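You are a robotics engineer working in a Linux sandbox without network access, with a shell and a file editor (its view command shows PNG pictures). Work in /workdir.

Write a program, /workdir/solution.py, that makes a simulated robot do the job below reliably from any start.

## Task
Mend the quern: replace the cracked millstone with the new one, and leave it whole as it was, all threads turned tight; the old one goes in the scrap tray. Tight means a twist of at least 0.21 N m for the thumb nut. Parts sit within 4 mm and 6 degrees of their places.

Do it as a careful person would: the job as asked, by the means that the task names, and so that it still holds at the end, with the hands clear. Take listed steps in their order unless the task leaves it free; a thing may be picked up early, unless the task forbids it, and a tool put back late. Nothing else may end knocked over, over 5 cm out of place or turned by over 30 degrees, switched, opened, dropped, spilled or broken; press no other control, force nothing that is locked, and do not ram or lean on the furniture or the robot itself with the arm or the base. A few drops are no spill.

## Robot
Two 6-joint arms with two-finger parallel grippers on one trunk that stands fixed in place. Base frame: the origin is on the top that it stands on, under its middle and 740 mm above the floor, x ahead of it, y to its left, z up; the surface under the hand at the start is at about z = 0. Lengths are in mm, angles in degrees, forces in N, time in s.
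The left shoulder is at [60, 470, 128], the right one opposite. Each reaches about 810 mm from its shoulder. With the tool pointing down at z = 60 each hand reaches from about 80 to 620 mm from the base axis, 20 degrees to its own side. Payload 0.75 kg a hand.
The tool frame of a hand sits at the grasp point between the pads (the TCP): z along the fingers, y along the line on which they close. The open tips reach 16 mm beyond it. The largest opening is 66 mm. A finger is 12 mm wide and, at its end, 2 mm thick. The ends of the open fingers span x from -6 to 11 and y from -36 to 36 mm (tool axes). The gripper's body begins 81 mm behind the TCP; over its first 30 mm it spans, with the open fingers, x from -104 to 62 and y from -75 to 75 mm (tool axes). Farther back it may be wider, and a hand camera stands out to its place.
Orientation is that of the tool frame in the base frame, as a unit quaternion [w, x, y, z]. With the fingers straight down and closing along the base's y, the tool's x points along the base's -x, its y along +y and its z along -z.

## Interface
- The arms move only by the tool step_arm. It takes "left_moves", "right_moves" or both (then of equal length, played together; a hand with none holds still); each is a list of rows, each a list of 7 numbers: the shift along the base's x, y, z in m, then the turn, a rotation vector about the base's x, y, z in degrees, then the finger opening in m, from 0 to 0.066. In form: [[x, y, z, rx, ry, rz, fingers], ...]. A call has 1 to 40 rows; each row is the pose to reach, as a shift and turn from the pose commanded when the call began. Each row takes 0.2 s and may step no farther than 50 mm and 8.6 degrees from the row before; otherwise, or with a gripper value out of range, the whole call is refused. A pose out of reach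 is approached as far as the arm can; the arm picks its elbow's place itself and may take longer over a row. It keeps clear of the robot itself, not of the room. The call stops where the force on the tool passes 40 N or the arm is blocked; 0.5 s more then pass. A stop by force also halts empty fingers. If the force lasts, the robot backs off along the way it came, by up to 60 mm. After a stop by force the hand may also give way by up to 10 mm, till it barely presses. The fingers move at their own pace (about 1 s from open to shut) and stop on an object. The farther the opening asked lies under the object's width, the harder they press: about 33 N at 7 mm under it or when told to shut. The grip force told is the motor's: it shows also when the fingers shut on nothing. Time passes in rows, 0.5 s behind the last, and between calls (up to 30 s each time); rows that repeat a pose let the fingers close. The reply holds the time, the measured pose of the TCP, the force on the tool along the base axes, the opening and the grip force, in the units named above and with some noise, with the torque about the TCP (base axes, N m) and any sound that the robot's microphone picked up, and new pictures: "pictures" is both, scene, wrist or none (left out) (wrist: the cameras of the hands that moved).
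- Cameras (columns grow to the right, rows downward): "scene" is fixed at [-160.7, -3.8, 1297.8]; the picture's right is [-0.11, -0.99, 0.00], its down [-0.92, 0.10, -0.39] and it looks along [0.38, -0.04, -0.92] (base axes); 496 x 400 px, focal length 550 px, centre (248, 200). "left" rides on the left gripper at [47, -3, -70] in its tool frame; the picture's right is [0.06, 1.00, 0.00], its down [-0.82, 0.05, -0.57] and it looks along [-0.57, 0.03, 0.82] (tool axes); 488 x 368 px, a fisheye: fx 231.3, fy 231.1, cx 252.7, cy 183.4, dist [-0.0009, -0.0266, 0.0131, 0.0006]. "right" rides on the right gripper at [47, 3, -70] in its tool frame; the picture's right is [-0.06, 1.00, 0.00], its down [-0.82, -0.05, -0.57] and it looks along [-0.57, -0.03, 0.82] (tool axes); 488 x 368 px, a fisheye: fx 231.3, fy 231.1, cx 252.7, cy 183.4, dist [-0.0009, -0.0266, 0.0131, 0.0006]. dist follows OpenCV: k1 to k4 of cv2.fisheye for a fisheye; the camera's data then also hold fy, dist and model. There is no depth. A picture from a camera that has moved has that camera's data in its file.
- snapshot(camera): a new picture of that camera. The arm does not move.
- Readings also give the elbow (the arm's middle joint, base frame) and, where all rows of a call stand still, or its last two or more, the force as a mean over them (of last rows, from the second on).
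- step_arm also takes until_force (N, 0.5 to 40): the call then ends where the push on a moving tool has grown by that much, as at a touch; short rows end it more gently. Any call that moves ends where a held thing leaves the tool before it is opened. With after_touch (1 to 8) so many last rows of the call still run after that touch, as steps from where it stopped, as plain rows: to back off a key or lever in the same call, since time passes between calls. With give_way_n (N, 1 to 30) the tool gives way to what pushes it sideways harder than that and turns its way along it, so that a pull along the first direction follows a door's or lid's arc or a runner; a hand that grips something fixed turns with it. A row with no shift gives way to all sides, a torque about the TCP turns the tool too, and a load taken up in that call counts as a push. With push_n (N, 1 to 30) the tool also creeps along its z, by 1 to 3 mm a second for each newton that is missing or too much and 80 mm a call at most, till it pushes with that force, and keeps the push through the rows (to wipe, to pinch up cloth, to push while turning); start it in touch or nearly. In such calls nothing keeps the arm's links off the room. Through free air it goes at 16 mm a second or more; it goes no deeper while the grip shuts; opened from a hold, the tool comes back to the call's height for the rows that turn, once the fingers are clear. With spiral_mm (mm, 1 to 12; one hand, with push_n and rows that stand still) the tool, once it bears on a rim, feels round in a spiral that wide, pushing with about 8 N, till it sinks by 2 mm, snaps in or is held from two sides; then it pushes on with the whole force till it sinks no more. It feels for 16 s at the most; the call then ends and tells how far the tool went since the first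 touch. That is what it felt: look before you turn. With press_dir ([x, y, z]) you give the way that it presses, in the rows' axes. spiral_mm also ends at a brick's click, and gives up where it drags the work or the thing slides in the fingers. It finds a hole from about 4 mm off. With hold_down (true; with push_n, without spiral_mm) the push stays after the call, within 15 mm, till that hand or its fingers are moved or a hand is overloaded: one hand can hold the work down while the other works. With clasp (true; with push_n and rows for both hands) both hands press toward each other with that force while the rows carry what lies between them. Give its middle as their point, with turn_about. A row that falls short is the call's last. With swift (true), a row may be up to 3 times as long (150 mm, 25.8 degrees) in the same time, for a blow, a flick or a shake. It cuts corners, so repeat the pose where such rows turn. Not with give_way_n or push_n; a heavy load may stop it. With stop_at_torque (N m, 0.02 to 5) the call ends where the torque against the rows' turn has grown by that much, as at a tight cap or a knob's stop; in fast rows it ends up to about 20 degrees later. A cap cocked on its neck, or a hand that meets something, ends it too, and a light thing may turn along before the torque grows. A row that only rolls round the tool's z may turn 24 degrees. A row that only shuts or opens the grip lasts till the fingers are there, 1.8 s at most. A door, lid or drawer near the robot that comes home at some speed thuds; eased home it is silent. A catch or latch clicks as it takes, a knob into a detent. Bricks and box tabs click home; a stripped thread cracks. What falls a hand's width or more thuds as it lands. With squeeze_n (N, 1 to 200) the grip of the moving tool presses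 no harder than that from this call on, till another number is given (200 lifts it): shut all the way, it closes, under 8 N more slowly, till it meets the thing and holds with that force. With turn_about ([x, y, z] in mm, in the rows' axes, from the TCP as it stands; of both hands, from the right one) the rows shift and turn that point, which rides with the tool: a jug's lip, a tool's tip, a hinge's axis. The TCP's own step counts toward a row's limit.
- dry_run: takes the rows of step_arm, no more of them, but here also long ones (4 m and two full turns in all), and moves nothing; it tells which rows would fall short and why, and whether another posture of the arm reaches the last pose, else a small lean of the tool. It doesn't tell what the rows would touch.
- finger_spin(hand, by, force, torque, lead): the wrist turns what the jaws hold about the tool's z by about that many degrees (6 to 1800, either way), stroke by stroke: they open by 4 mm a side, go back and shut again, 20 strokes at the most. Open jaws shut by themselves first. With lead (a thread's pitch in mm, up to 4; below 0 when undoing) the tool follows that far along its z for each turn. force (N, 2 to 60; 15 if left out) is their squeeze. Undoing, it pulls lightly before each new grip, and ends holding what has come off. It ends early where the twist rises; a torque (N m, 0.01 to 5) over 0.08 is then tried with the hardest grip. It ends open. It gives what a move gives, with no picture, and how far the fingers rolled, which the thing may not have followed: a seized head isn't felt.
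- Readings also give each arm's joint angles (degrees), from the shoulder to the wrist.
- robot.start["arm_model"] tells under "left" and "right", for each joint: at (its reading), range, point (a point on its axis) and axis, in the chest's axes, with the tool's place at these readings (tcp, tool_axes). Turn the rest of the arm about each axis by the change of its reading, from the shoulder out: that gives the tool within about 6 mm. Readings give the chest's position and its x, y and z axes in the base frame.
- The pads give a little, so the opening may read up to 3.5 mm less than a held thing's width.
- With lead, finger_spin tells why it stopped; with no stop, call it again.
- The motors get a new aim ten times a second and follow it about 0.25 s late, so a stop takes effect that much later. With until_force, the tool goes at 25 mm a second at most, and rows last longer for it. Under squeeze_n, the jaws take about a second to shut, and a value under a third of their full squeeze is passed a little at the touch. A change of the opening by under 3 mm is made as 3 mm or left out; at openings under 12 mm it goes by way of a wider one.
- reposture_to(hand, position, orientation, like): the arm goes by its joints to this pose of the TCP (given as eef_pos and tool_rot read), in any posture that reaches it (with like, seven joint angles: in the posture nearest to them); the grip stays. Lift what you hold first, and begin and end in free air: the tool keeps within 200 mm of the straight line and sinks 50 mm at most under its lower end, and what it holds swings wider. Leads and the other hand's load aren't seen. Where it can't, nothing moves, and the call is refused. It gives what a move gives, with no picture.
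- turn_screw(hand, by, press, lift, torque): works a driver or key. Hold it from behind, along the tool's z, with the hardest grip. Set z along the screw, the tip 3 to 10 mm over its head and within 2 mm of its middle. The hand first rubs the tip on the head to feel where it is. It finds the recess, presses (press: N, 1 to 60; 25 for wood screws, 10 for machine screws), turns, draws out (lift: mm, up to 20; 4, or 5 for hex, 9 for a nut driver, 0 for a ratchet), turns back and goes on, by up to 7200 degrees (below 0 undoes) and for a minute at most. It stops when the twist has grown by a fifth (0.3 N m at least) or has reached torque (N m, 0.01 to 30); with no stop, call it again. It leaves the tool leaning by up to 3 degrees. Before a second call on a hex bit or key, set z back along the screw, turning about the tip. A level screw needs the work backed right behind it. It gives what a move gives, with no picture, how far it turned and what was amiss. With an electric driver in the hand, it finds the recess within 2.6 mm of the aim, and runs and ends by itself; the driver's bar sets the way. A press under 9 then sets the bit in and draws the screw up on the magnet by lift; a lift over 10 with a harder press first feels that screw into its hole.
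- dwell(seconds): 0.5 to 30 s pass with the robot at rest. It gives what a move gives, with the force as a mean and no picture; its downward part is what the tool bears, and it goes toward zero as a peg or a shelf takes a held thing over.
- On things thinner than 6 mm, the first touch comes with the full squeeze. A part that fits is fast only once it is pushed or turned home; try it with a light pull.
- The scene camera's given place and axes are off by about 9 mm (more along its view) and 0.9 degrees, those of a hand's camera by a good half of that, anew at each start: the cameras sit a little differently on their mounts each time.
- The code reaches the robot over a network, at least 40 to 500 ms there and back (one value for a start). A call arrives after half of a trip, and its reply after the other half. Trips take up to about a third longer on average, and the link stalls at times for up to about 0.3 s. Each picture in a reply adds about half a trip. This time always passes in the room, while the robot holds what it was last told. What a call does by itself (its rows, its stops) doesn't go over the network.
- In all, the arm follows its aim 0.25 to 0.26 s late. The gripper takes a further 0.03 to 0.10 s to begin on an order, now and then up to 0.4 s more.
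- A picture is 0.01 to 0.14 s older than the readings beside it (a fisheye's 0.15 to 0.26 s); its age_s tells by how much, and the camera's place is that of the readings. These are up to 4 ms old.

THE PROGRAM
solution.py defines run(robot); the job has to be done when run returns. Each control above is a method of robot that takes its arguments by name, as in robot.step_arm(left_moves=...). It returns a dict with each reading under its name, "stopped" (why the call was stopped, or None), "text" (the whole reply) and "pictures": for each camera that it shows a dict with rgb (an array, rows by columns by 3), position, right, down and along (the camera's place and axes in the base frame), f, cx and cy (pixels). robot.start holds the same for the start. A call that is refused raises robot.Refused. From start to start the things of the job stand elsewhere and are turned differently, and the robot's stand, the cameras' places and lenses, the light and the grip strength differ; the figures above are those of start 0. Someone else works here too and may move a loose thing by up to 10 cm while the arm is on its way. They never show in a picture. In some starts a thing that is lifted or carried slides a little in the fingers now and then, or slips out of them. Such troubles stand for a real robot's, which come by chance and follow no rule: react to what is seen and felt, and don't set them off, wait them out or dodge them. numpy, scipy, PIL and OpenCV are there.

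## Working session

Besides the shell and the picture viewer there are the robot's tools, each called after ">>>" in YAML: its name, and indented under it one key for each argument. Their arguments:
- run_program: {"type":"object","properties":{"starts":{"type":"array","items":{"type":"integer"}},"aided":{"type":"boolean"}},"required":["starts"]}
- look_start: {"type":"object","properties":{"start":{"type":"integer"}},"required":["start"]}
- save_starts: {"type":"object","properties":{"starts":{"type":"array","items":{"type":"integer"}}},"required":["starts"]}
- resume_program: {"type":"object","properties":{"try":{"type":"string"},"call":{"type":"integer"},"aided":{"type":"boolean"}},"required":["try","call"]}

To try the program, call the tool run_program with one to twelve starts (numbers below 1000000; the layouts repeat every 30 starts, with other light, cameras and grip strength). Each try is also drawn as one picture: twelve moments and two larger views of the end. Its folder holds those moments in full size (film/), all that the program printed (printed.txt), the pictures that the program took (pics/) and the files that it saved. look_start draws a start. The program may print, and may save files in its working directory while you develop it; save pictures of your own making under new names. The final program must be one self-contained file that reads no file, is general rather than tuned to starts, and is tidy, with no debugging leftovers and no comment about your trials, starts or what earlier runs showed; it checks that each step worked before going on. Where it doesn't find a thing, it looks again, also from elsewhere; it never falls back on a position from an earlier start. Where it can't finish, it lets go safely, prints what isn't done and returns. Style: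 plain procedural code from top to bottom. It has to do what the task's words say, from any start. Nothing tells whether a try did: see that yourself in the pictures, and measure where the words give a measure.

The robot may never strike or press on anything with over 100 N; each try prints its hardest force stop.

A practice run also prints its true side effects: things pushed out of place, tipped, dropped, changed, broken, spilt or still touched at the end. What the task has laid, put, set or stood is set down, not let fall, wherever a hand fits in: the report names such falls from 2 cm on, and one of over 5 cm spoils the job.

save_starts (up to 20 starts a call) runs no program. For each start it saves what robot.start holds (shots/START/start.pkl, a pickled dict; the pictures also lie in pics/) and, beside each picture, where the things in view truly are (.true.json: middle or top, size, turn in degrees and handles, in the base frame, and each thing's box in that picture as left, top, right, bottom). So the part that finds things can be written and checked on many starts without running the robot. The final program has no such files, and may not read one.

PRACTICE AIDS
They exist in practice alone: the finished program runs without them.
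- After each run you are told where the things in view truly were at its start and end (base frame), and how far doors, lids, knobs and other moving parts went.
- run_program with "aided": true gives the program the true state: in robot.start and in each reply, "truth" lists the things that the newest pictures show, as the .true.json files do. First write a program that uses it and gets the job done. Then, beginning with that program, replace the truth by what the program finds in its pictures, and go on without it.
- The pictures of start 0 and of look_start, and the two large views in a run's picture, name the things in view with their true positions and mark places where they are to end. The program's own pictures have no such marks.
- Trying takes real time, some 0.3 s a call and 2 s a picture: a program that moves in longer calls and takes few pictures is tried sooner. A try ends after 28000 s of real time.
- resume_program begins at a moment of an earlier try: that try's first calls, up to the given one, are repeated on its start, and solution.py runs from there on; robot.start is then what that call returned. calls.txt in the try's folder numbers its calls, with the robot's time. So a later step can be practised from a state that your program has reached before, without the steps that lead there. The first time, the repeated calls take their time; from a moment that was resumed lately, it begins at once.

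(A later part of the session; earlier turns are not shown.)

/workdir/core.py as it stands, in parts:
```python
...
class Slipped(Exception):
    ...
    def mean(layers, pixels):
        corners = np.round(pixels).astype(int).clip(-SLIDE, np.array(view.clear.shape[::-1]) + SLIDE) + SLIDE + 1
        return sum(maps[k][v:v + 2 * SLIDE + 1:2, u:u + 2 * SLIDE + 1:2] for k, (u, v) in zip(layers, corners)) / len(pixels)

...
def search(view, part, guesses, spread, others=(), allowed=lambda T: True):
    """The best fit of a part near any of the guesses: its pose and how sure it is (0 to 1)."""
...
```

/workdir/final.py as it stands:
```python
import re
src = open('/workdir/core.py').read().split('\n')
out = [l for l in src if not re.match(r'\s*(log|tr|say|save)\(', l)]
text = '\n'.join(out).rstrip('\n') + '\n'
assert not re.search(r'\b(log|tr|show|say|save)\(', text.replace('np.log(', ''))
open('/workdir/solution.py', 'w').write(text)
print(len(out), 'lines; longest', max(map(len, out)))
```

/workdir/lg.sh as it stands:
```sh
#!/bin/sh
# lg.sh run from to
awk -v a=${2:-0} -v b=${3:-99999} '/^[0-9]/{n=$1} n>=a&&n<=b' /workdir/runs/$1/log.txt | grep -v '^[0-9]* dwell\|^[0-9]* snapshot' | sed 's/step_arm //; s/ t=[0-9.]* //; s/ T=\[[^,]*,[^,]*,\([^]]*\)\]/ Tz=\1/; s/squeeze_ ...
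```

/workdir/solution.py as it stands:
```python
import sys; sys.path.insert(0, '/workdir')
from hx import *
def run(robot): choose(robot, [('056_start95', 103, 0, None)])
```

```bash
cd /workdir; sh lg.sh 057_start95 298 380 170 | grep -v "rows=2 at" | cut -c1-170
```

```text
 scrap tray seen 0.93 [ 273.8 -266.7 10.6] yaw 2.5 tilt 0.1 change [ 1.8 1.1 -0.4 -0. 0.1 0.3]
 truth quern base [358.0, -17.0, 75.0] yaw -77.0 tilt 0
 truth millstone [177.0, 177.0, 40.0] yaw 9.0 tilt 0
 truth cracked millstone [266.0, -267.0, 44.0] yaw -88.0 tilt 0
 truth quern crank [400.0, -188.0, 36.0] yaw -45.0 tilt 0
 truth thumb nut [250.0, -141.0, 18.0] yaw -127.0 tilt 0
 truth scrap tray [268.0, -262.0, 22.0] yaw -88.0 tilt 0
 CHECKPOINT 3 298
299 r rows=5 at=[ 271.5 -267.7 207.5] tilt=[ 9.7 -9.4] j7=-0.1 F=[1.0, 0.2, -2.3] Tz= 0.03 w=51.8/0.1
300 r rows=12 at=[ 287.2 -440.4 251.4] tilt=[ 0. -0.1] j7=3.2 F=[-1.9, 0.1, -2.8] Tz= -0.03 w=51.8/0.0
301 l rows=22 at=[182.7 175. 139.3] tilt=[0. 0.4] j7=-2.9 F=[-1.5, 1.8, -1.0] Tz= 0.0 w=52.2/0.0
 new millstone seen 0.86 [183.6 173.8 12.1] yaw 8.8 tilt 0.6 change [ 3.2 -2.9 1.1 0.4 -0.4 1.6]
 stone tilt 0.90 [183.6 173.9 12.2] yaw 8.8 tilt 0.6
 stone turn [(9, np.float64(30.6)), (129, np.float64(16.9)), (-111, np.float64(12.8))]
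304 l rows=9 at=[186.6 170.4 140.9] tilt=[ 0.2 -0.5] j7=43.6 F=[-0.6, 2.9, -0.5] Tz= -0.01 w=52.2/0.0
 new millstone seen 0.80 [183.6 173.8 12.1] yaw 9.0 tilt 0.5 change [ 0. -0. -0.1 -0.2 -0. 0.3]
 stone tilt 0.82 [183.7 173.8 12.1] yaw 9.0 tilt 0.6
 stone turn [(9, np.float64(28.5)), (129, np.float64(16.9)), (-111, np.float64(23.6))]
307 l rows=6 at=[187.9 170.2 82.8] tilt=[-0.3 -0.7] j7=44.1 F=[0.9, -0.4, 1.1] Tz= 0.05 w=52.2/0.0
 new millstone seen 0.87 [184.2 173.8 12.1] yaw 9.2 tilt 0.6 change [0.5 0. 0. 0.3 0. 0.2]
 stone tilt 0.87 [184.2 173.8 12.1] yaw 9.2 tilt 0.6
 stone turn [(9, np.float64(41.0)), (129, np.float64(13.5)), (-111, np.float64(13.6))]
310 l rows=4 at=[186.4 172.2 59. ] tilt=[ 0.2 -0.6] j7=44.5 F=[0.6, -0.7, 1.7] Tz= 0.01 w=52.2/0.0
 new millstone seen 0.81 [184.7 173.5 11.9] yaw 9.2 tilt 0.7 change [ 0.6 -0.2 -0.2 -0.1 -0.2 0. ]
315 l rows=3 at=[184.8 175.9 62.6] tilt=[1.3 0.1] j7=44.2 F=[-0.7, -0.7, -8.8] Tz= 0.01 w=26.6/33.0
316 l rows=5 at=[186. 172.6 80.2] tilt=[ 0.7 -0.2] j7=44.1 F=[-0.1, -1.4, -7.7] Tz= -0.02 w=26.6/33.1
 new millstone seen 0.78 [184.8 173.4 37.8] yaw 9.0 tilt 0.8 change [ 0. -0.4 -0.2 -0.1 -0. -0.1]
319 l rows=17 at=[182.3 171.6 85.7] tilt=[ 0.7 -0.6] j7=-49.9 F=[2.2, -2.1, -6.1] Tz= 0.02 w=26.6/32.6
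 new millstone seen 0.80 [183.7 173.5 43. ] yaw -85.9 tilt 0.6 change [ 0.2 0.1 -0. 0.3 -0.1 0.3]
322 l rows=4 at=[183.3 171.2 66.8] tilt=[ 0.4 -0.8] j7=-50.5 F=[0.1, 0.4, -3.4] Tz= 0.03 w=26.6/33.4
323 l rows=3 at=[182.3 171.9 61.4] tilt=[ 0.9 -0.5] j7=-50.7 F=[0.0, -0.7, -3.5] Tz= -0.03 w=26.6/33.1
 new millstone seen 0.75 [183.1 173.3 11.7] yaw -86.4 tilt 0.3 change [-0.1 -0.1 0.1 -0.5 0.2 0.1]
330 l rows=5 at=[181.4 171.8 99.4] tilt=[ 0.4 -1. ] j7=-50.3 F=[0.1, 0.1, -2.7] Tz= 0.0 w=51.8/0.0
 new millstone seen 0.76 [182.5 173.9 12. ] yaw -86.9 tilt 0.4 change [-0.6 0.6 0.3 0.2 0. -0.5]
 stone tilt 0.84 [183. 174.2 12.4] yaw -86.8 tilt 1.9
 stone turn [(-87, np.float64(31.1)), (33, np.float64(16.2)), (153, np.float64(15.2))]
333 l rows=9 at=[182.2 171. 149.5] tilt=[-15.3 -6.2] j7=-7.2 F=[2.5, -3.1, 1.0] Tz= -0.02 w=51.8/0.1
 new millstone seen 0.89 [183. 174.4 12.6] yaw -86.8 tilt 0.5 change [ 0.1 0.4 0.4 -0.3 0.6 0.4]
 stone tilt 0.87 [182.9 174.5 12.6] yaw -86.8 tilt 0.5
 stone turn [(-87, np.float64(37.5)), (33, np.float64(16.7)), (153, np.float64(13.9))]
336 l rows=6 at=[183.5 173.7 84.8] tilt=[-15. -5.3] j7=-8.3 F=[0.2, -0.1, 2.2] Tz= -0.03 w=51.8/0.2
 new millstone seen 0.87 [183.3 173.7 12.3] yaw -86.4 tilt 0.4 change [ 0.4 -0.8 -0.3 -0.3 -0. 0.4]
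 stone tilt 0.86 [183.3 173.7 12.3] yaw -86.4 tilt 0.4
 stone turn [(-86, np.float64(36.8)), (33, np.float64(7.7)), (153, np.float64(11.2))]
339 l rows=4 at=[184.2 172. 61.5] tilt=[-15.1 -5.5] j7=-7.8 F=[0.1, -0.6, 2.0] Tz= 0.01 w=51.8/0.1
 new millstone seen 0.83 [183.8 173.4 12.4] yaw -86.4 tilt 0.3 change [ 0.5 -0.2 0.1 -0.1 0. -0. ]
344 l rows=3 at=[180.9 178.1 61.1] tilt=[-14.1 -5.2] j7=-7.8 F=[0.3, -0.8, -8.1] Tz= -0.02 w=25.9/32.9
345 l rows=5 at=[183.5 173.9 80.8] tilt=[-14.8 -5.3] j7=-8.4 F=[0.3, -1.0, -9.0] Tz= -0.01 w=25.9/32.8
 new millstone seen 0.82 [184.4 173. 37.7] yaw -87.0 tilt 0.6 change [-0.4 -0. -0.5 0.5 -0.1 -0.3]
348 l rows=9 at=[181.8 174.2 208.6] tilt=[-14.4 -5.4] j7=-7.0 F=[0.1, -0.3, -8.1] Tz= 0.0 w=25.9/33.4
349 l rows=18 at=[277.6 79.2 204.7] tilt=[-13.9 -6.2] j7=-8.5 F=[-3.0, 4.4, -6.6] Tz= 0.01 w=25.9/32.9
350 l rows=18 at=[335.6 21.8 199.6] tilt=[-13.2 -6.5] j7=-7.7 F=[-2.8, 4.8, -7.0] Tz= 0.01 w=25.9/32.8
351 l rows=18 at=[363.5 -6.6 199.3] tilt=[-13.3 -6.9] j7=-6.9 F=[-4.4, 6.1, -7.8] Tz= 0.02 w=25.9/32.7
352 l rows=5 at=[364.6 -8.5 188.8] tilt=[-13.5 -7. ] j7=-7.1 F=[4.6, -7.5, -3.1] Tz= 0.0 w=25.9/32.6
 new millstone seen 0.76 [364.5 -8.6 145.2] yaw -77.0 tilt 1.1 change [-0.2 0.1 -0.1 0.3 0.2 -0.2]
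 quern seen 0.95 [360.8 -9.2 11. ] yaw -77.0 tilt 0.0
355 l rows=4 at=[360.7 -7.5 190.2] tilt=[-14.2 -7.4] j7=-6.7 F=[4.8, -8.1, -4.6] Tz= 0.0 w=25.9/32.7
 new millstone seen 0.80 [360.3 -8.6 145. ] yaw -77.2 tilt 0.1 change [-0.1 0. -0.1 0.1 0.1 -0.1]
 quern seen 0.90 [361.1 -9. 11. ] yaw -77.0 tilt 0.0
 hover [ 0.8 -0.4 -1. -0.1 -0.1 0.2]
368 l rows=4 at=[360.5 -8.2 155.7] tilt=[-15.1 -8.1] j7=-6.7 F=[3.5, -5.4, -1.6] Tz= 0.0 w=25.9/32.4
369 l rows=4 at=[360.5 -8.8 137. ] tilt=[-15. -7.9] j7=-7.3 F=[4.1, -6.6, -0.2] Tz= 0.02 w=25.9/32.9
370 l rows=5 at=[360.6 -8.7 122.3] tilt=[-15. -8.] j7=-7.0 F=[4.6, -8.7, 0.0] Tz= -0.02 w=25.9/33.0
371 l rows=3 at=[360.4 -7.7 114. ] tilt=[-14.4 -7.6] j7=-7.0 F=[3.9, -8.0, 0.0] Tz= 0.01 w=25.9/33.2
 new millstone seen 0.65 [360.1 -8.2 65. ] yaw -77.2 tilt 1.4 change [ 0.5 -1.3 0.6 -1.7 -0.8 -0. ]
 quern seen 0.67 [360.2 -7. 11.4] yaw -77.1 tilt 0.1
 slip_on 0 False -0.40589332335746064
 truth millstone [353.0, -4.0, 94.0] yaw -77.0 tilt 0
 truth quern crank [400.0, -188.0, 36.0] yaw -45.0 tilt 0
 truth thumb nut [250.0, -141.0, 18.0] yaw -127.0 tilt 0
 truth quern base [356.0, -14.0, 75.0] yaw -77.0 tilt 0
377 l rows=5 at=[358.7 0.4 148.7] tilt=[-12.9 -6.6] j7=-6.7 F=[0.0, -0.1, -2.2] Tz= 0.02 w=51.8/0.0
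 quern seen 0.81 [359.6 -6.8 11.3] yaw -77.2 tilt 0.1
 new millstone seen 0.73 [359.2 -6.8 65.4] yaw -76.7 tilt 0.1 change [-0.4 -0. 0.1 0. -0.1 0.6]
 truth quern base [356.0, -14.0, 75.0] yaw -77.0 tilt 0
 truth millstone [353.0, -4.0, 94.0] yaw -77.0 tilt 0
 truth cracked millstone [266.0, -267.0, 44.0] yaw -88.0 tilt 0
 truth quern crank [400.0, -188.0, 36.0] yaw -45.0 tilt 0
 truth thumb nut [250.0, -141.0, 18.0] yaw -127.0 tilt 0
 truth scrap tray [268.0, -262.0, 22.0] yaw -87.0 tilt 0
 CHECKPOINT 4 379
380 l rows=4 at=[358.8 0.9 206.2] tilt=[-12.8 -6.8] j7=-6.2 F=[-3.3, 5.1, -2.1] Tz= -0.03 w=51.8/0.0
```

```bash
cd /workdir; python3 - <<'E'
import glob,re,numpy as np
for f in sorted(glob.glob('runs/04[34]*/log.txt')+glob.glob('runs/05[4-7]*/log.txt')):
    L=open(f).read().split('\n')
    idx=[i for i,l in enumerate(L) if 'stroke from' in l and 'True True' in l]
    if not idx: continue
    free=[float(re.search(r'T=\[.*?, .*?, (.*?)\]',l)[1]) for l in L if 'stop_at_torque' in l and 'STOPPED' not in l]
    i=idx[-1]; j=max(k for k in range(i) if 'stop_at_torque' in L[k])
    seq=[(re.search(r'j7=(\S+)',l)[1],re.search(r'T=\[.*?, .*?, (.*?)\]',l)[1]) for l in L[j:i] if 'T=[' in l]
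    z=[l.strip() for l in L[i:] if 'truth thumb nut' in l][-1]
    print(f[5:-8],'free-running twist mean %.2f max %.2f'%(np.mean(free),np.max(free)),' '.join(f'{a}:{b}' for a,b in seq[-7:]),'|',z[16:40])
E
```

```text
(no output)
```

```bash
cd /workdir; grep "stroke from" runs/044_start70/log.txt | cut -c1-200 | tail -3; python3 - <<'E'
import glob,re,numpy as np
for f in sorted(glob.glob('runs/04[34]*/log.txt')+glob.glob('runs/05[4-7]*/log.txt')):
    L=open(f).read().split('\n')
    idx=[i for i,l in enumerate(L) if 'stroke from' in l and ' True ' in l]
    if not idx: continue
    free=[float(re.search(r'T=\[.*?, .*?, (.*?)\]',l)[1]) for l in L if 'stop_at_torque' in l and 'STOPPED' not in l]
    i=idx[-1]; j=max(k for k in range(i) if 'stop_at_torque' in L[k])
    seq=[(re.search(r'j7=(\S+)',l)[1],re.search(r'T=\[.*?, .*?, (.*?)\]',l)[1]) for l in L[j:i] if 'T=[' in l]
    z=[l.strip() for l in L[i:] if 'truth thumb nut' in l][-1]
    print(f[5:-8],'free mean %.2f max %.2f'%(np.mean(free),np.max(free)),' '.join(f'{a}:{b}' for a,b in seq[-7:]),'|',z[16:40])
E
```

```text
    stroke from 3.69354620409581 None None 0.03
    stroke from 2.62156153178249 None None 0.04
    stroke from 1.237607911112292 stopped in row 25 (left hand): the torque grew by the amount asked; the commanded pose is now the measured one True 0.37
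043_start60 free mean 0.03 max 0.05 115.4:0.22 116.6:0.22 117.9:0.26 119.3:0.28 120.6:0.32 122.0:0.31 123.4:0.37 | [309.0, -7.0, 130.0] yaw
043_start61 free mean 0.03 max 0.06 -131.3:0.24 -132.6:0.26 -134.0:0.25 -135.1:0.3 -136.7:0.34 -138.2:0.34 -139.5:0.37 | [315.0, 53.0, 130.0] yaw
043_start66 free mean 0.04 max 0.08 -101.4:0.1 -102.1:0.27 -103.4:0.25 -104.6:0.29 -105.9:0.35 -107.2:0.36 -108.3:0.4 | [245.0, 53.0, 130.0] yaw
043_start67 free mean 0.04 max 0.08 -126.9:-0.14 -126.7:0.14 -126.9:0.27 -128.2:0.35 -129.4:0.39 | [311.0, 61.0, 130.0] yaw
043_start72 free mean 0.02 max 0.05 99.8:-0.22 99.4:-0.02 99.5:0.21 100.7:0.31 102.0:0.34 103.3:0.35 104.4:0.37 | [284.0, -18.0, 130.0] ya
044_start62 free mean 0.03 max 0.05 -110.0:-0.27 -109.6:0.05 -109.6:0.31 -110.9:0.31 -111.9:0.35 -113.4:0.4 | [300.0, 65.0, 130.0] yaw
044_start63 free mean 0.04 max 0.07 -119.1:-0.19 -118.9:0.07 -119.0:0.31 -120.3:0.28 -121.5:0.33 -122.8:0.37 | [299.0, 46.0, 130.0] yaw
044_start70 free mean 0.03 max 0.05 -119.1:-0.12 -119.0:0.12 -119.6:0.28 -120.7:0.3 -122.1:0.33 -123.4:0.36 -124.5:0.37 | [293.0, 81.0, 130.0] yaw
044_start75 free mean 0.03 max 0.06 -104.4:-0.24 -104.1:-0.02 -104.3:0.21 -105.3:0.34 -106.5:0.31 -108.1:0.37 | [299.0, 5.0, 130.0] yaw 
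044_start79 free mean 0.03 max 0.07 103.3:-0.03 103.3:0.21 104.5:0.26 105.6:0.29 107.3:0.33 108.8:0.35 110.0:0.4 | [334.0, -29.0, 130.0] ya
054_start70 free mean 0.03 max 0.07 -130.9:0.07 -131.3:0.25 -132.8:0.28 -134.4:0.31 -135.2:0.36 -137.2:0.35 -138.6:0.39 | [287.0, 81.0, 130.0] yaw
056_start107 free mean 0.03 max 0.07 -105.5:0.26 -107.0:0.28 -108.2:0.27 -109.6:0.33 -111.1:0.36 -112.3:0.34 -113.6:0.4 | [337.0, 7.0, 130.0] yaw 
056_start109 free mean 0.04 max 0.06 103.5:-0.23 103.2:0.0 103.3:0.24 104.3:0.31 105.7:0.38 | [344.0, -10.0, 130.0] ya
057_start95 free mean 0.03 max 0.06 114.6:-0.26 114.4:0.13 114.6:0.27 115.8:0.33 117.2:0.37 | [353.0, -12.0, 130.0] ya
```

```bash
cd /workdir; export OMP_NUM_THREADS=1; awk 'length>120 {print FILENAME": "FNR": "length}' src/*.py; python3 -m pyflakes core.py 2>/dev/null | grep -v "undefined name '\(log\|tr\|show\)'" ; cp -r src src_v3; python3 final.py; python3 -c "import solution; print('imports')"; grep -n "print(" solution.py
```

```text
src/a_head.py: 56: 121
src/c_motion.py: 60: 124
src/d_vision.py: 189: 121
src/d_vision.py: 229: 125
src/d_vision.py: 237: 129
src/d_vision.py: 249: 125
src/e_calib.py: 19: 128
src/e_calib.py: 67: 127
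src/f_parts.py: 142: 121
src/g_hands.py: 66: 121
src/g_hands.py: 87: 121
src/g_hands.py: 347: 121
1594 lines; longest 129
imports
1478:            print(f"The {part.name} slipped out of the fingers; looking for it.")
1569:            print(f"The {arm.name} hand could not set its load down: {trouble}.")
1575:            print(f"The {arm.name} hand could not be taken clear: {trouble}.")
1590:        print("The quern is mended.")
1592:        print(f"Stopped: {trouble}. Not done: " + "; ".join(name for name, _ in STEPS[done:]) + ".")
```

>>> run_program:
  starts: [90,91,92,93,94]
  aided: false

```text
start 90: the program ran to its end; ended at 808 s after 536 calls; force stops 0; side effects: none; picture: runs/058_start90/film.png
truly, at the start (base frame, mm): quern base middle [317.0, -12.0, 75.0], turned -48.0 degrees; millstone middle [303.0, 202.0, 40.0], turned 93.0 degrees; quern crank middle [312.0, -6.0, 140.0], turned -48.0 degrees; thumb nut middle [311.0, -5.0, 130.0], turned -48.0 degrees; cracked millstone middle [311.0, -5.0, 94.0], turned -48.0 degrees; scrap top [244.0, -213.0, 15.0], turned -88.0 degrees; quern board middle [308.0, -18.0, 6.0], turned -88.0 degrees; scrap tray middle [244.0, -213.0, 22.0], turned -88.0 degrees; quern leaflet middle [645.0, -22.0, 133.0], turned -77.0 degrees
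truly, at the end (base frame, mm): quern base middle [312.0, -15.0, 75.0], turned -47.0 degrees; millstone middle [305.0, -7.0, 94.0], turned -47.0 degrees; quern crank middle [306.0, -9.0, 139.0], turned -47.0 degrees; thumb nut middle [306.0, -8.0, 130.0], turned -179.0 degrees; cracked millstone middle [240.0, -215.0, 44.0], turned -44.0 degrees; scrap top [242.0, -211.0, 15.0], turned -89.0 degrees; scrap tray middle [242.0, -211.0, 22.0], turned -89.0 degrees
The quern is mended.

start 91: the program ran to its end; ended at 780 s after 530 calls; force stops 0; side effects: none; picture: runs/058_start91/film.png
truly, at the start (base frame, mm): quern base middle [320.0, 42.0, 75.0], turned -73.0 degrees; millstone middle [151.0, 163.0, 40.0], turned 151.0 degrees; quern crank middle [318.0, 49.0, 140.0], turned -73.0 degrees; thumb nut middle [317.0, 51.0, 130.0], turned -73.0 degrees; cracked millstone middle [317.0, 51.0, 94.0], turned -73.0 degrees; scrap top [209.0, -151.0, 15.0], turned -94.0 degrees; scrap tray middle [209.0, -151.0, 22.0], turned -94.0 degrees; quern board middle [293.0, 36.0, 6.0], turned -94.0 degrees; quern leaflet middle [655.0, 30.0, 133.0], turned -87.0 degrees
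truly, at the end (base frame, mm): quern base middle [319.0, 42.0, 75.0], turned -73.0 degrees; millstone middle [316.0, 51.0, 94.0], turned -73.0 degrees; quern crank middle [317.0, 50.0, 139.0], turned -74.0 degrees; thumb nut middle [316.0, 51.0, 130.0], turned -16.0 degrees; cracked millstone middle [200.0, -153.0, 44.0], turned -66.0 degrees; scrap top [209.0, -151.0, 15.0], turned -94.0 degrees; scrap tray middle [209.0, -151.0, 22.0], turned -94.0 degrees
The quern is mended.

start 92: the program ran to its end; ended at 987 s after 549 calls; force stops 0; side effects: none; picture: runs/058_start92/film.png
truly, at the start (base frame, mm): quern base middle [306.0, 53.0, 75.0], turned -107.0 degrees; millstone middle [319.0, 292.0, 40.0], turned -125.0 degrees; quern crank middle [308.0, 60.0, 140.0], turned -107.0 degrees; thumb nut middle [309.0, 62.0, 130.0], turned -107.0 degrees; cracked millstone middle [309.0, 62.0, 94.0], turned -107.0 degrees; scrap top [251.0, -140.0, 15.0], turned -94.0 degrees; scrap tray middle [251.0, -140.0, 22.0], turned -94.0 degrees; quern board middle [335.0, 47.0, 6.0], turned -94.0 degrees; quern leaflet middle [631.0, -14.0, 133.0], turned -90.0 degrees
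truly, at the end (base frame, mm): quern base middle [295.0, 55.0, 75.0], turned -112.0 degrees; millstone middle [299.0, 64.0, 94.0], turned -112.0 degrees; quern crank middle [297.0, 63.0, 139.0], turned -112.0 degrees; thumb nut middle [299.0, 63.0, 130.0], turned -95.0 degrees; cracked millstone middle [245.0, -141.0, 44.0], turned 40.0 degrees; scrap top [251.0, -140.0, 15.0], turned -94.0 degrees; scrap tray middle [251.0, -140.0, 22.0], turned -94.0 degrees
The crank slipped out of the fingers; looking for it.
The quern is mended.

start 93: the program ran to its end; ended at 785 s after 513 calls; force stops 0; side effects: none; picture: runs/058_start93/film.png
truly, at the start (base frame, mm): quern base middle [300.0, 34.0, 75.0], turned -96.0 degrees; millstone middle [317.0, 202.0, 40.0], turned 141.0 degrees; quern crank middle [300.0, 41.0, 140.0], turned -96.0 degrees; thumb nut middle [301.0, 43.0, 130.0], turned -96.0 degrees; cracked millstone middle [301.0, 43.0, 94.0], turned -96.0 degrees; scrap top [250.0, -147.0, 15.0], turned -94.0 degrees; scrap tray middle [250.0, -147.0, 22.0], turned -94.0 degrees; quern board middle [334.0, 41.0, 6.0], turned -94.0 degrees; quern leaflet middle [651.0, -42.0, 133.0], turned -92.0 degrees
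truly, at the end (base frame, mm): quern base middle [301.0, 38.0, 75.0], turned -93.0 degrees; millstone middle [301.0, 48.0, 94.0], turned -93.0 degrees; quern crank middle [301.0, 46.0, 139.0], turned -93.0 degrees; thumb nut middle [301.0, 48.0, 130.0], turned 146.0 degrees; cracked millstone middle [253.0, -150.0, 44.0], turned 101.0 degrees; scrap top [250.0, -146.0, 15.0], turned -94.0 degrees; scrap tray middle [250.0, -146.0, 22.0], turned -94.0 degrees
The quern is mended.

start 94: the program ran to its end; ended at 355 s after 199 calls; force stops 0; side effects: none; picture: runs/058_start94/film.png
truly, at the start (base frame, mm): quern base middle [360.0, 40.0, 75.0], turned -85.0 degrees; millstone middle [164.0, 147.0, 39.0], turned -139.0 degrees; quern crank middle [360.0, 47.0, 140.0], turned -85.0 degrees; thumb nut middle [359.0, 49.0, 130.0], turned -85.0 degrees; cracked millstone middle [359.0, 49.0, 94.0], turned -85.0 degrees; scrap top [265.0, -178.0, 15.0], turned -89.0 degrees; scrap tray middle [265.0, -178.0, 22.0], turned -89.0 degrees; quern board middle [331.0, 16.0, 6.0], turned -89.0 degrees; quern leaflet middle [654.0, 7.0, 133.0], turned -86.0 degrees
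truly, at the end (base frame, mm): quern base middle [361.0, 41.0, 75.0], turned -84.0 degrees; millstone middle [164.0, 147.0, 38.0], turned -139.0 degrees; quern crank middle [360.0, 49.0, 140.0], turned -84.0 degrees; thumb nut middle [353.0, 49.0, 138.0], turned -50.0 degrees; cracked millstone middle [360.0, 51.0, 94.0], turned -84.0 degrees; scrap top [265.0, -178.0, 15.0], turned -89.0 degrees; scrap tray middle [265.0, -178.0, 22.0], turned -89.0 degrees
The thumb nut slipped out of the fingers; looking for it.
Stopped: the thumb nut cannot be taken from where it lies. Not done: take off the thumb nut; take off the crank; put the cracked stone in the scrap tray; fit the new stone; fit the crank; fit and tighten the thumb nut.
```

```bash
cd /workdir; tail -45 runs/058_start94/calls.txt | tr '\n' ';'; ls runs/058_start94/pics/*.png | tail -12; python3 - <<'E'
import cv2,numpy as np,glob
fs=sorted(glob.glob('runs/058_start94/pics/*.png'))[-6:]
ims=[]
for f in fs:
    i=cv2.imread(f); i=cv2.resize(i,(610,460)); cv2.putText(i,f[-16:],(4,16),0,0.5,(0,255,255),1); ims.append(i)
cv2.imwrite('v/a.png',np.vstack([np.hstack(ims[:3]),np.hstack(ims[3:])]))
E
```

```text
155 288.9 s step_arm;156 290.3 s step_arm;157 292.6 s step_arm;158 294.8 s step_arm;159 295.8 s step_arm;160 296.8 s step_arm;161 297.9 s step_arm;162 298.9 s step_arm;163 299.9 s step_arm;164 301.1 s dwell;165 301.2 s snapshot;166 302.3 s step_arm;167 303.4 s dwell;168 303.5 s snapshot;169 305.3 s step_arm;170 307.5 s step_arm;171 309.8 s step_arm;172 311.2 s step_arm;173 312.4 s step_arm;174 314.1 s step_arm;175 315.2 s dwell;176 315.3 s snapshot;177 316.7 s step_arm;178 317.5 s step_arm;179 319.1 s step_arm;180 321.3 s step_arm;181 322.5 s dwell;182 322.6 s snapshot;183 327.1 s step_arm;184 329.7 s step_arm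;185 330.9 s dwell;186 331.0 s snapshot;187 332.5 s dwell;188 332.7 s snapshot;189 338.4 s step_arm;190 339.6 s dwell;191 339.7 s snapshot;192 341.8 s step_arm;193 343.0 s dwell;194 343.1 s snapshot;195 345.6 s step_arm;196 347.7 s dwell;197 347.8 s snapshot;198 353.9 s step_arm;199 355.2 s step_arm;runs/058_start94/pics/166_left.png
runs/058_start94/pics/171_left.png
runs/058_start94/pics/183_left.png
runs/058_start94/pics/197_left.png
runs/058_start94/pics/200_left.png
runs/058_start94/pics/209_left.png
runs/058_start94/pics/215_left.png
runs/058_start94/pics/220_left.png
runs/058_start94/pics/222_left.png
runs/058_start94/pics/225_scene.png
runs/058_start94/pics/228_left.png
runs/058_start94/pics/231_scene.png
```

View /workdir/v/a.png

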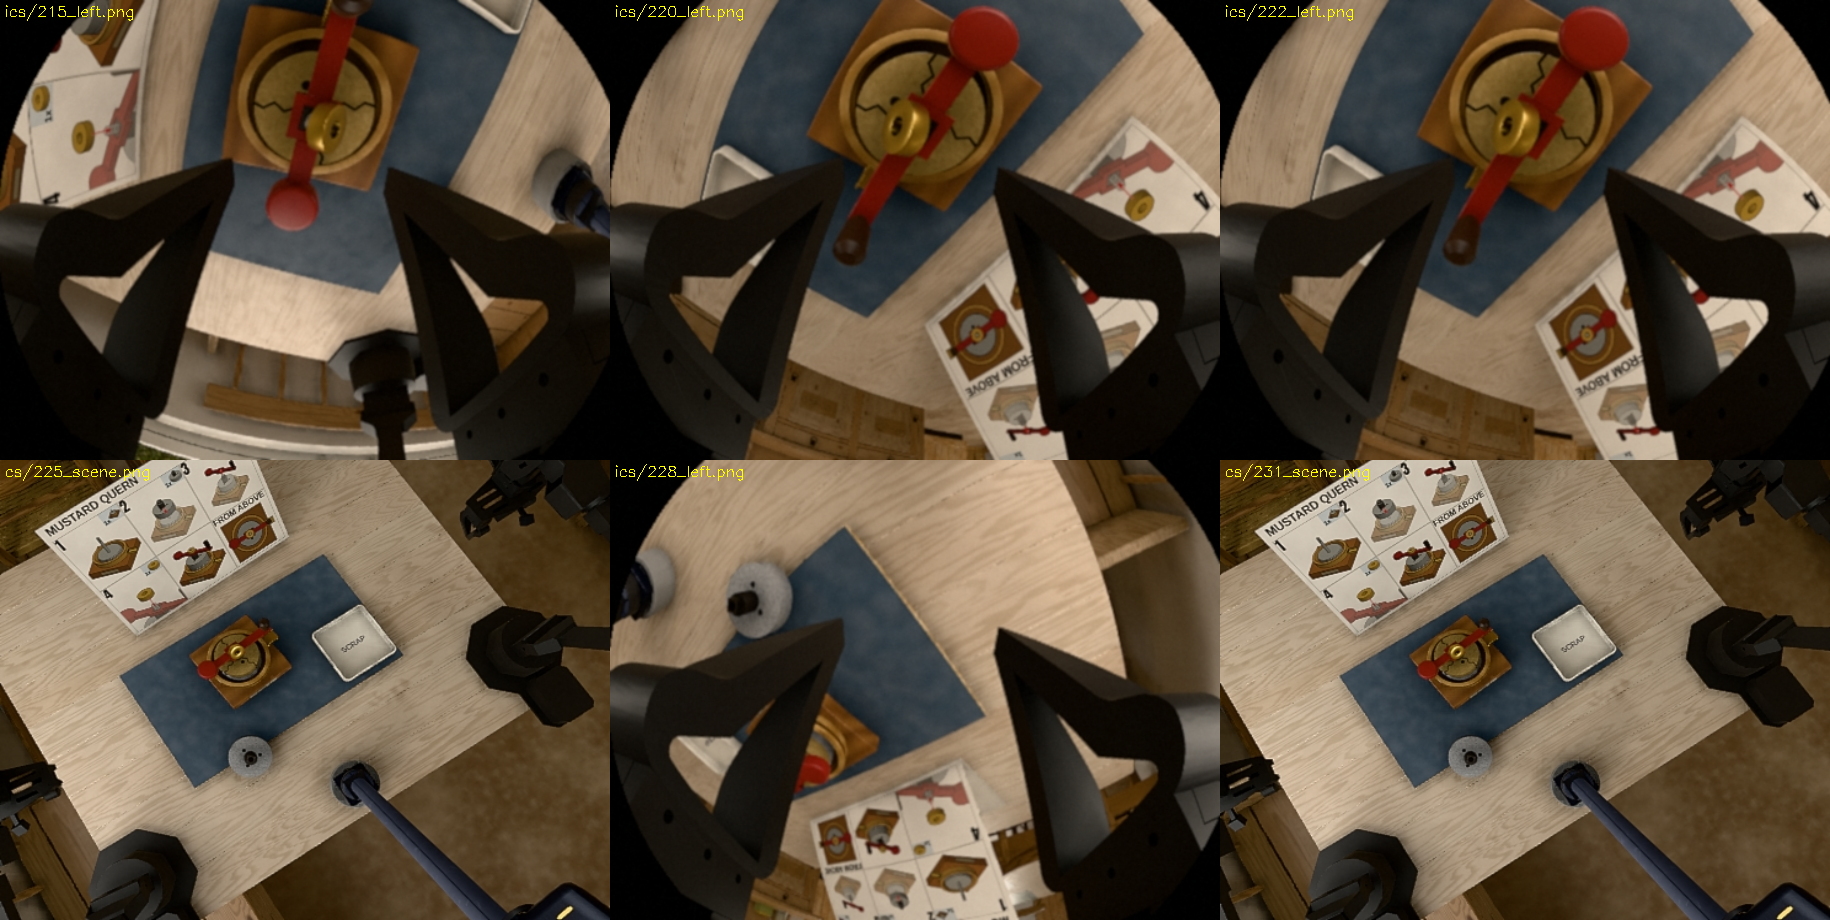

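```bash
cd /workdir; wc -l src/*; cat src/h_job.py
```

```text
   68 src/a_head.py
  156 src/b_pose.py
  193 src/c_motion.py
  259 src/d_vision.py
  117 src/e_calib.py
  171 src/f_parts.py
  436 src/g_hands.py
  204 src/h_job.py
 1604 total
# ---------------------------------------------------------------- the job

def prepare(robot):
    """Calibrates the arms and finds the quern, the new stone and the tray."""
    S.robot, S.scene_fix, S.eye = robot, np.eye(4), robot.start["pictures"]["scene"]["position"]
    make_parts()
    S.arms = {hand: make_arm(hand, robot.start) for hand in HANDS}
    for arm in S.arms.values():
        withdraw(arm)
        align_command(arm)
    calibrate()
    for part in (S.old, S.crank, S.nut):
        part.at, part.mounted = S.base.at @ up(part.seat), True
    find_again(S.new)
    find_again(S.tray)


def nearest_arm(part):
    return min(S.arms.values(), key=lambda arm: stretch(arm, part.at))


def work_with(arm):
    for other in S.arms.values():
        if other is not arm:
            withdraw(other)


def on_ledge(arm, part):
    """Looks for a fallen part on the quern's ledges. Tells whether it lies there."""
    travel(arm, leaned(arm, aim(arm, put(S.base.at, (0, 0, 210)))))
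    view = photo(arm)
    track_quern(view)
    guesses = [T for z in LEDGES for T in around(view, part, put(S.base.at, (0, 0, z)), 80)]
    T, sure = search(view, part, guesses, [15, 15, 5, 4, 4, 15], screens(part))
    log(part.name, "on ledge %.2f" % sure, show(T))
    if sure > 0.6:
        part.at = T
    return sure > 0.6


def fetch_fallen(arm, part):
    """Finds a part that has left the fingers: on the spindle, elsewhere on the quern, or beside it."""
    grip(arm, JAWS)
    fell, part.mounted = part.at, over_spindle(part.at) > 0 or apart(part.at, S.base.at) < 20
    glide(arm, leaned(arm, up(30) @ arm.at), 15)
    if part.mounted:
        part.at = pose(put(S.base.at, (0, 0, part.seat + part.rest)), (0, 0, yaw_of(fell)))
        part.mounted = look_at(arm, part)
    if not part.mounted:
        part.at = pose((*fell[:2, 3], BOARD_Z), (0, 0, yaw_of(fell)))
        if not (apart(fell, S.base.at) < 120 and on_ledge(arm, part) or look_at(arm, part, 120)):
            find_again(part)


def rearrange(arm, part, goal):
    """Puts a loose part down anew, because the arm cannot take it to the goal as it lies.

    The crank or the nut goes to a free place; a stone is turned so that the arm only has to swing it."""
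    if part.mounted or part.grasp is part.makeshift:
        raise Stuck(f"the {part.name} cannot be taken from where it lies")
    usual, part.grasp = part.grasp, part.makeshift
    if part.heavy:
        turned = part.at @ spin(yaw_of(goal) - yaw_of(swung(arm, part, goal)))
        shift(arm, part, lambda: turned, lambda arm: set_down(arm, turned))
    else:
        park(nearest_arm(part), part, free_places(overview(), arm)[part is S.nut])
    part.grasp = usual
    work_with(arm)


def shift(arm, part, place, deliver):
    """Takes a part to the goal that place() gives and deliver() reaches; fetches it again if that fails."""
    work_with(arm)
    for _ in range(10):
        try:
            if arm.load is None:
                if not pick(arm, part, place):
                    rearrange(arm, part, place())
                    continue
                lift(arm)
            elif over_spindle(part.at) > 0:
                lift(arm)
            if deliver(arm):
                return
            if arm.load is None:
                fetch_fallen(arm, part)
        except Slipped:
            print(f"The {part.name} slipped out of the fingers; looking for it.")
            fetch_fallen(arm, part)
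        if deliver is mount and seated(part):
            return
    raise Stuck(f"the {part.name} could not be put in its place")


def park(arm, part, place):
    """Lays the crank or the nut aside on the board."""
    def deliver(arm):
        nonlocal place
        if set_down(arm, best_turn(arm, place, range(0, 360, 180 if part is S.crank else 15))):
            return True
        place = free_places(overview(), arm)[part is S.nut]
        return False

    def goal():
        near = swung(arm, part, place)
        return near if part is S.nut else place @ spin(180 * (abs(wrap(yaw_of(near) - yaw_of(place))) > 90))

    shift(arm, part, goal, deliver)


def in_tray():
    x, y, z = put(inv(S.tray.at), S.old.at[:3, 3])
    return max(abs(x), abs(y)) < 24 and z < 12 and tilt_of(S.old.at) < 10


def scrap(arm):
    """Brings the stone over the tray, makes sure that the tray is still there, and stands the stone in it."""
    def goal():
        return best_turn(arm, S.tray.at @ up(4), range(0, 360, 15))

    travel(arm, leaned(arm, up(30) @ goal() @ inv(arm.held)))
    view = photo(arm)
    check_load(arm, view)
    T, sure = refine([view], TRAY, S.tray.at, [3, 3, 2, 0.3, 0.3, 3], screens(S.tray))
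    log("tray check %.2f" % sure, show(T), gap(T, S.tray.at))
    if sure < 0.75 or apart(T, S.tray.at) > 9:
        find_again(S.tray)
    if set_down(arm, goal()):
        return look_at(arm, S.tray, 120) and in_tray()
    find_again(S.tray)
    return False


def take_off_nut():
    arm = nearest_arm(S.base)
    S.crank_place, nut_place = free_places(overview(), arm)
    park(arm, S.nut, nut_place)


def take_off_crank():
    park(nearest_arm(S.base), S.crank, S.crank_place)


def scrap_old_stone():
    arm = nearest_arm(S.tray)
    shift(arm, S.old, lambda: swung(arm, S.old, S.tray.at @ up(4)), scrap)


def fit_new_stone():
    shift(nearest_arm(S.new), S.new, lambda: seat_of(S.new), mount)


def fit_crank():
    shift(nearest_arm(S.base), S.crank, lambda: seat_of(S.crank), mount)


def fit_nut():
    arm = nearest_arm(S.base)
    shift(arm, S.nut, lambda: swung(arm, S.nut, seat_of(S.nut)), mount)
    screw_down(arm)


def put_back(arm):
    """Stands the held part where it was picked up or, if it came off the quern, on what is under it."""
    part = arm.load
    if part.home is not None:
        lift(arm, 5)
        set_down(arm, part.home)
    if arm.load is not None:
        lower(arm, pose((*part.at[:2, 3], BOARD_Z), (0, 0, yaw_of(part.at))), 20)


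def let_go():
    """Sets down whatever a hand still holds and takes both hands clear."""
    for arm in S.arms.values():
        try:
            if arm.load is not None:
                put_back(arm)
        except (Stuck, Slipped, S.robot.Refused) as trouble:
            print(f"The {arm.name} hand could not set its load down: {trouble}.")
        try:
            arm.load = None
            grip(arm, JAWS)
            withdraw(arm)
        except (Stuck, S.robot.Refused) as trouble:
            print(f"The {arm.name} hand could not be taken clear: {trouble}.")


STEPS = [("take off the thumb nut", take_off_nut), ("take off the crank", take_off_crank),
         ("put the cracked stone in the scrap tray", scrap_old_stone), ("fit the new stone", fit_new_stone),
         ("fit the crank", fit_crank), ("fit and tighten the thumb nut", fit_nut)]


def run(robot):
    done = 0
    try:
        prepare(robot)
        for _, action in STEPS:
            action()
            done += 1
        print("The quern is mended.")
    except (Stuck, robot.Refused) as trouble:
        print(f"Stopped: {trouble}. Not done: " + "; ".join(name for name, _ in STEPS[done:]) + ".")
    let_go()
```

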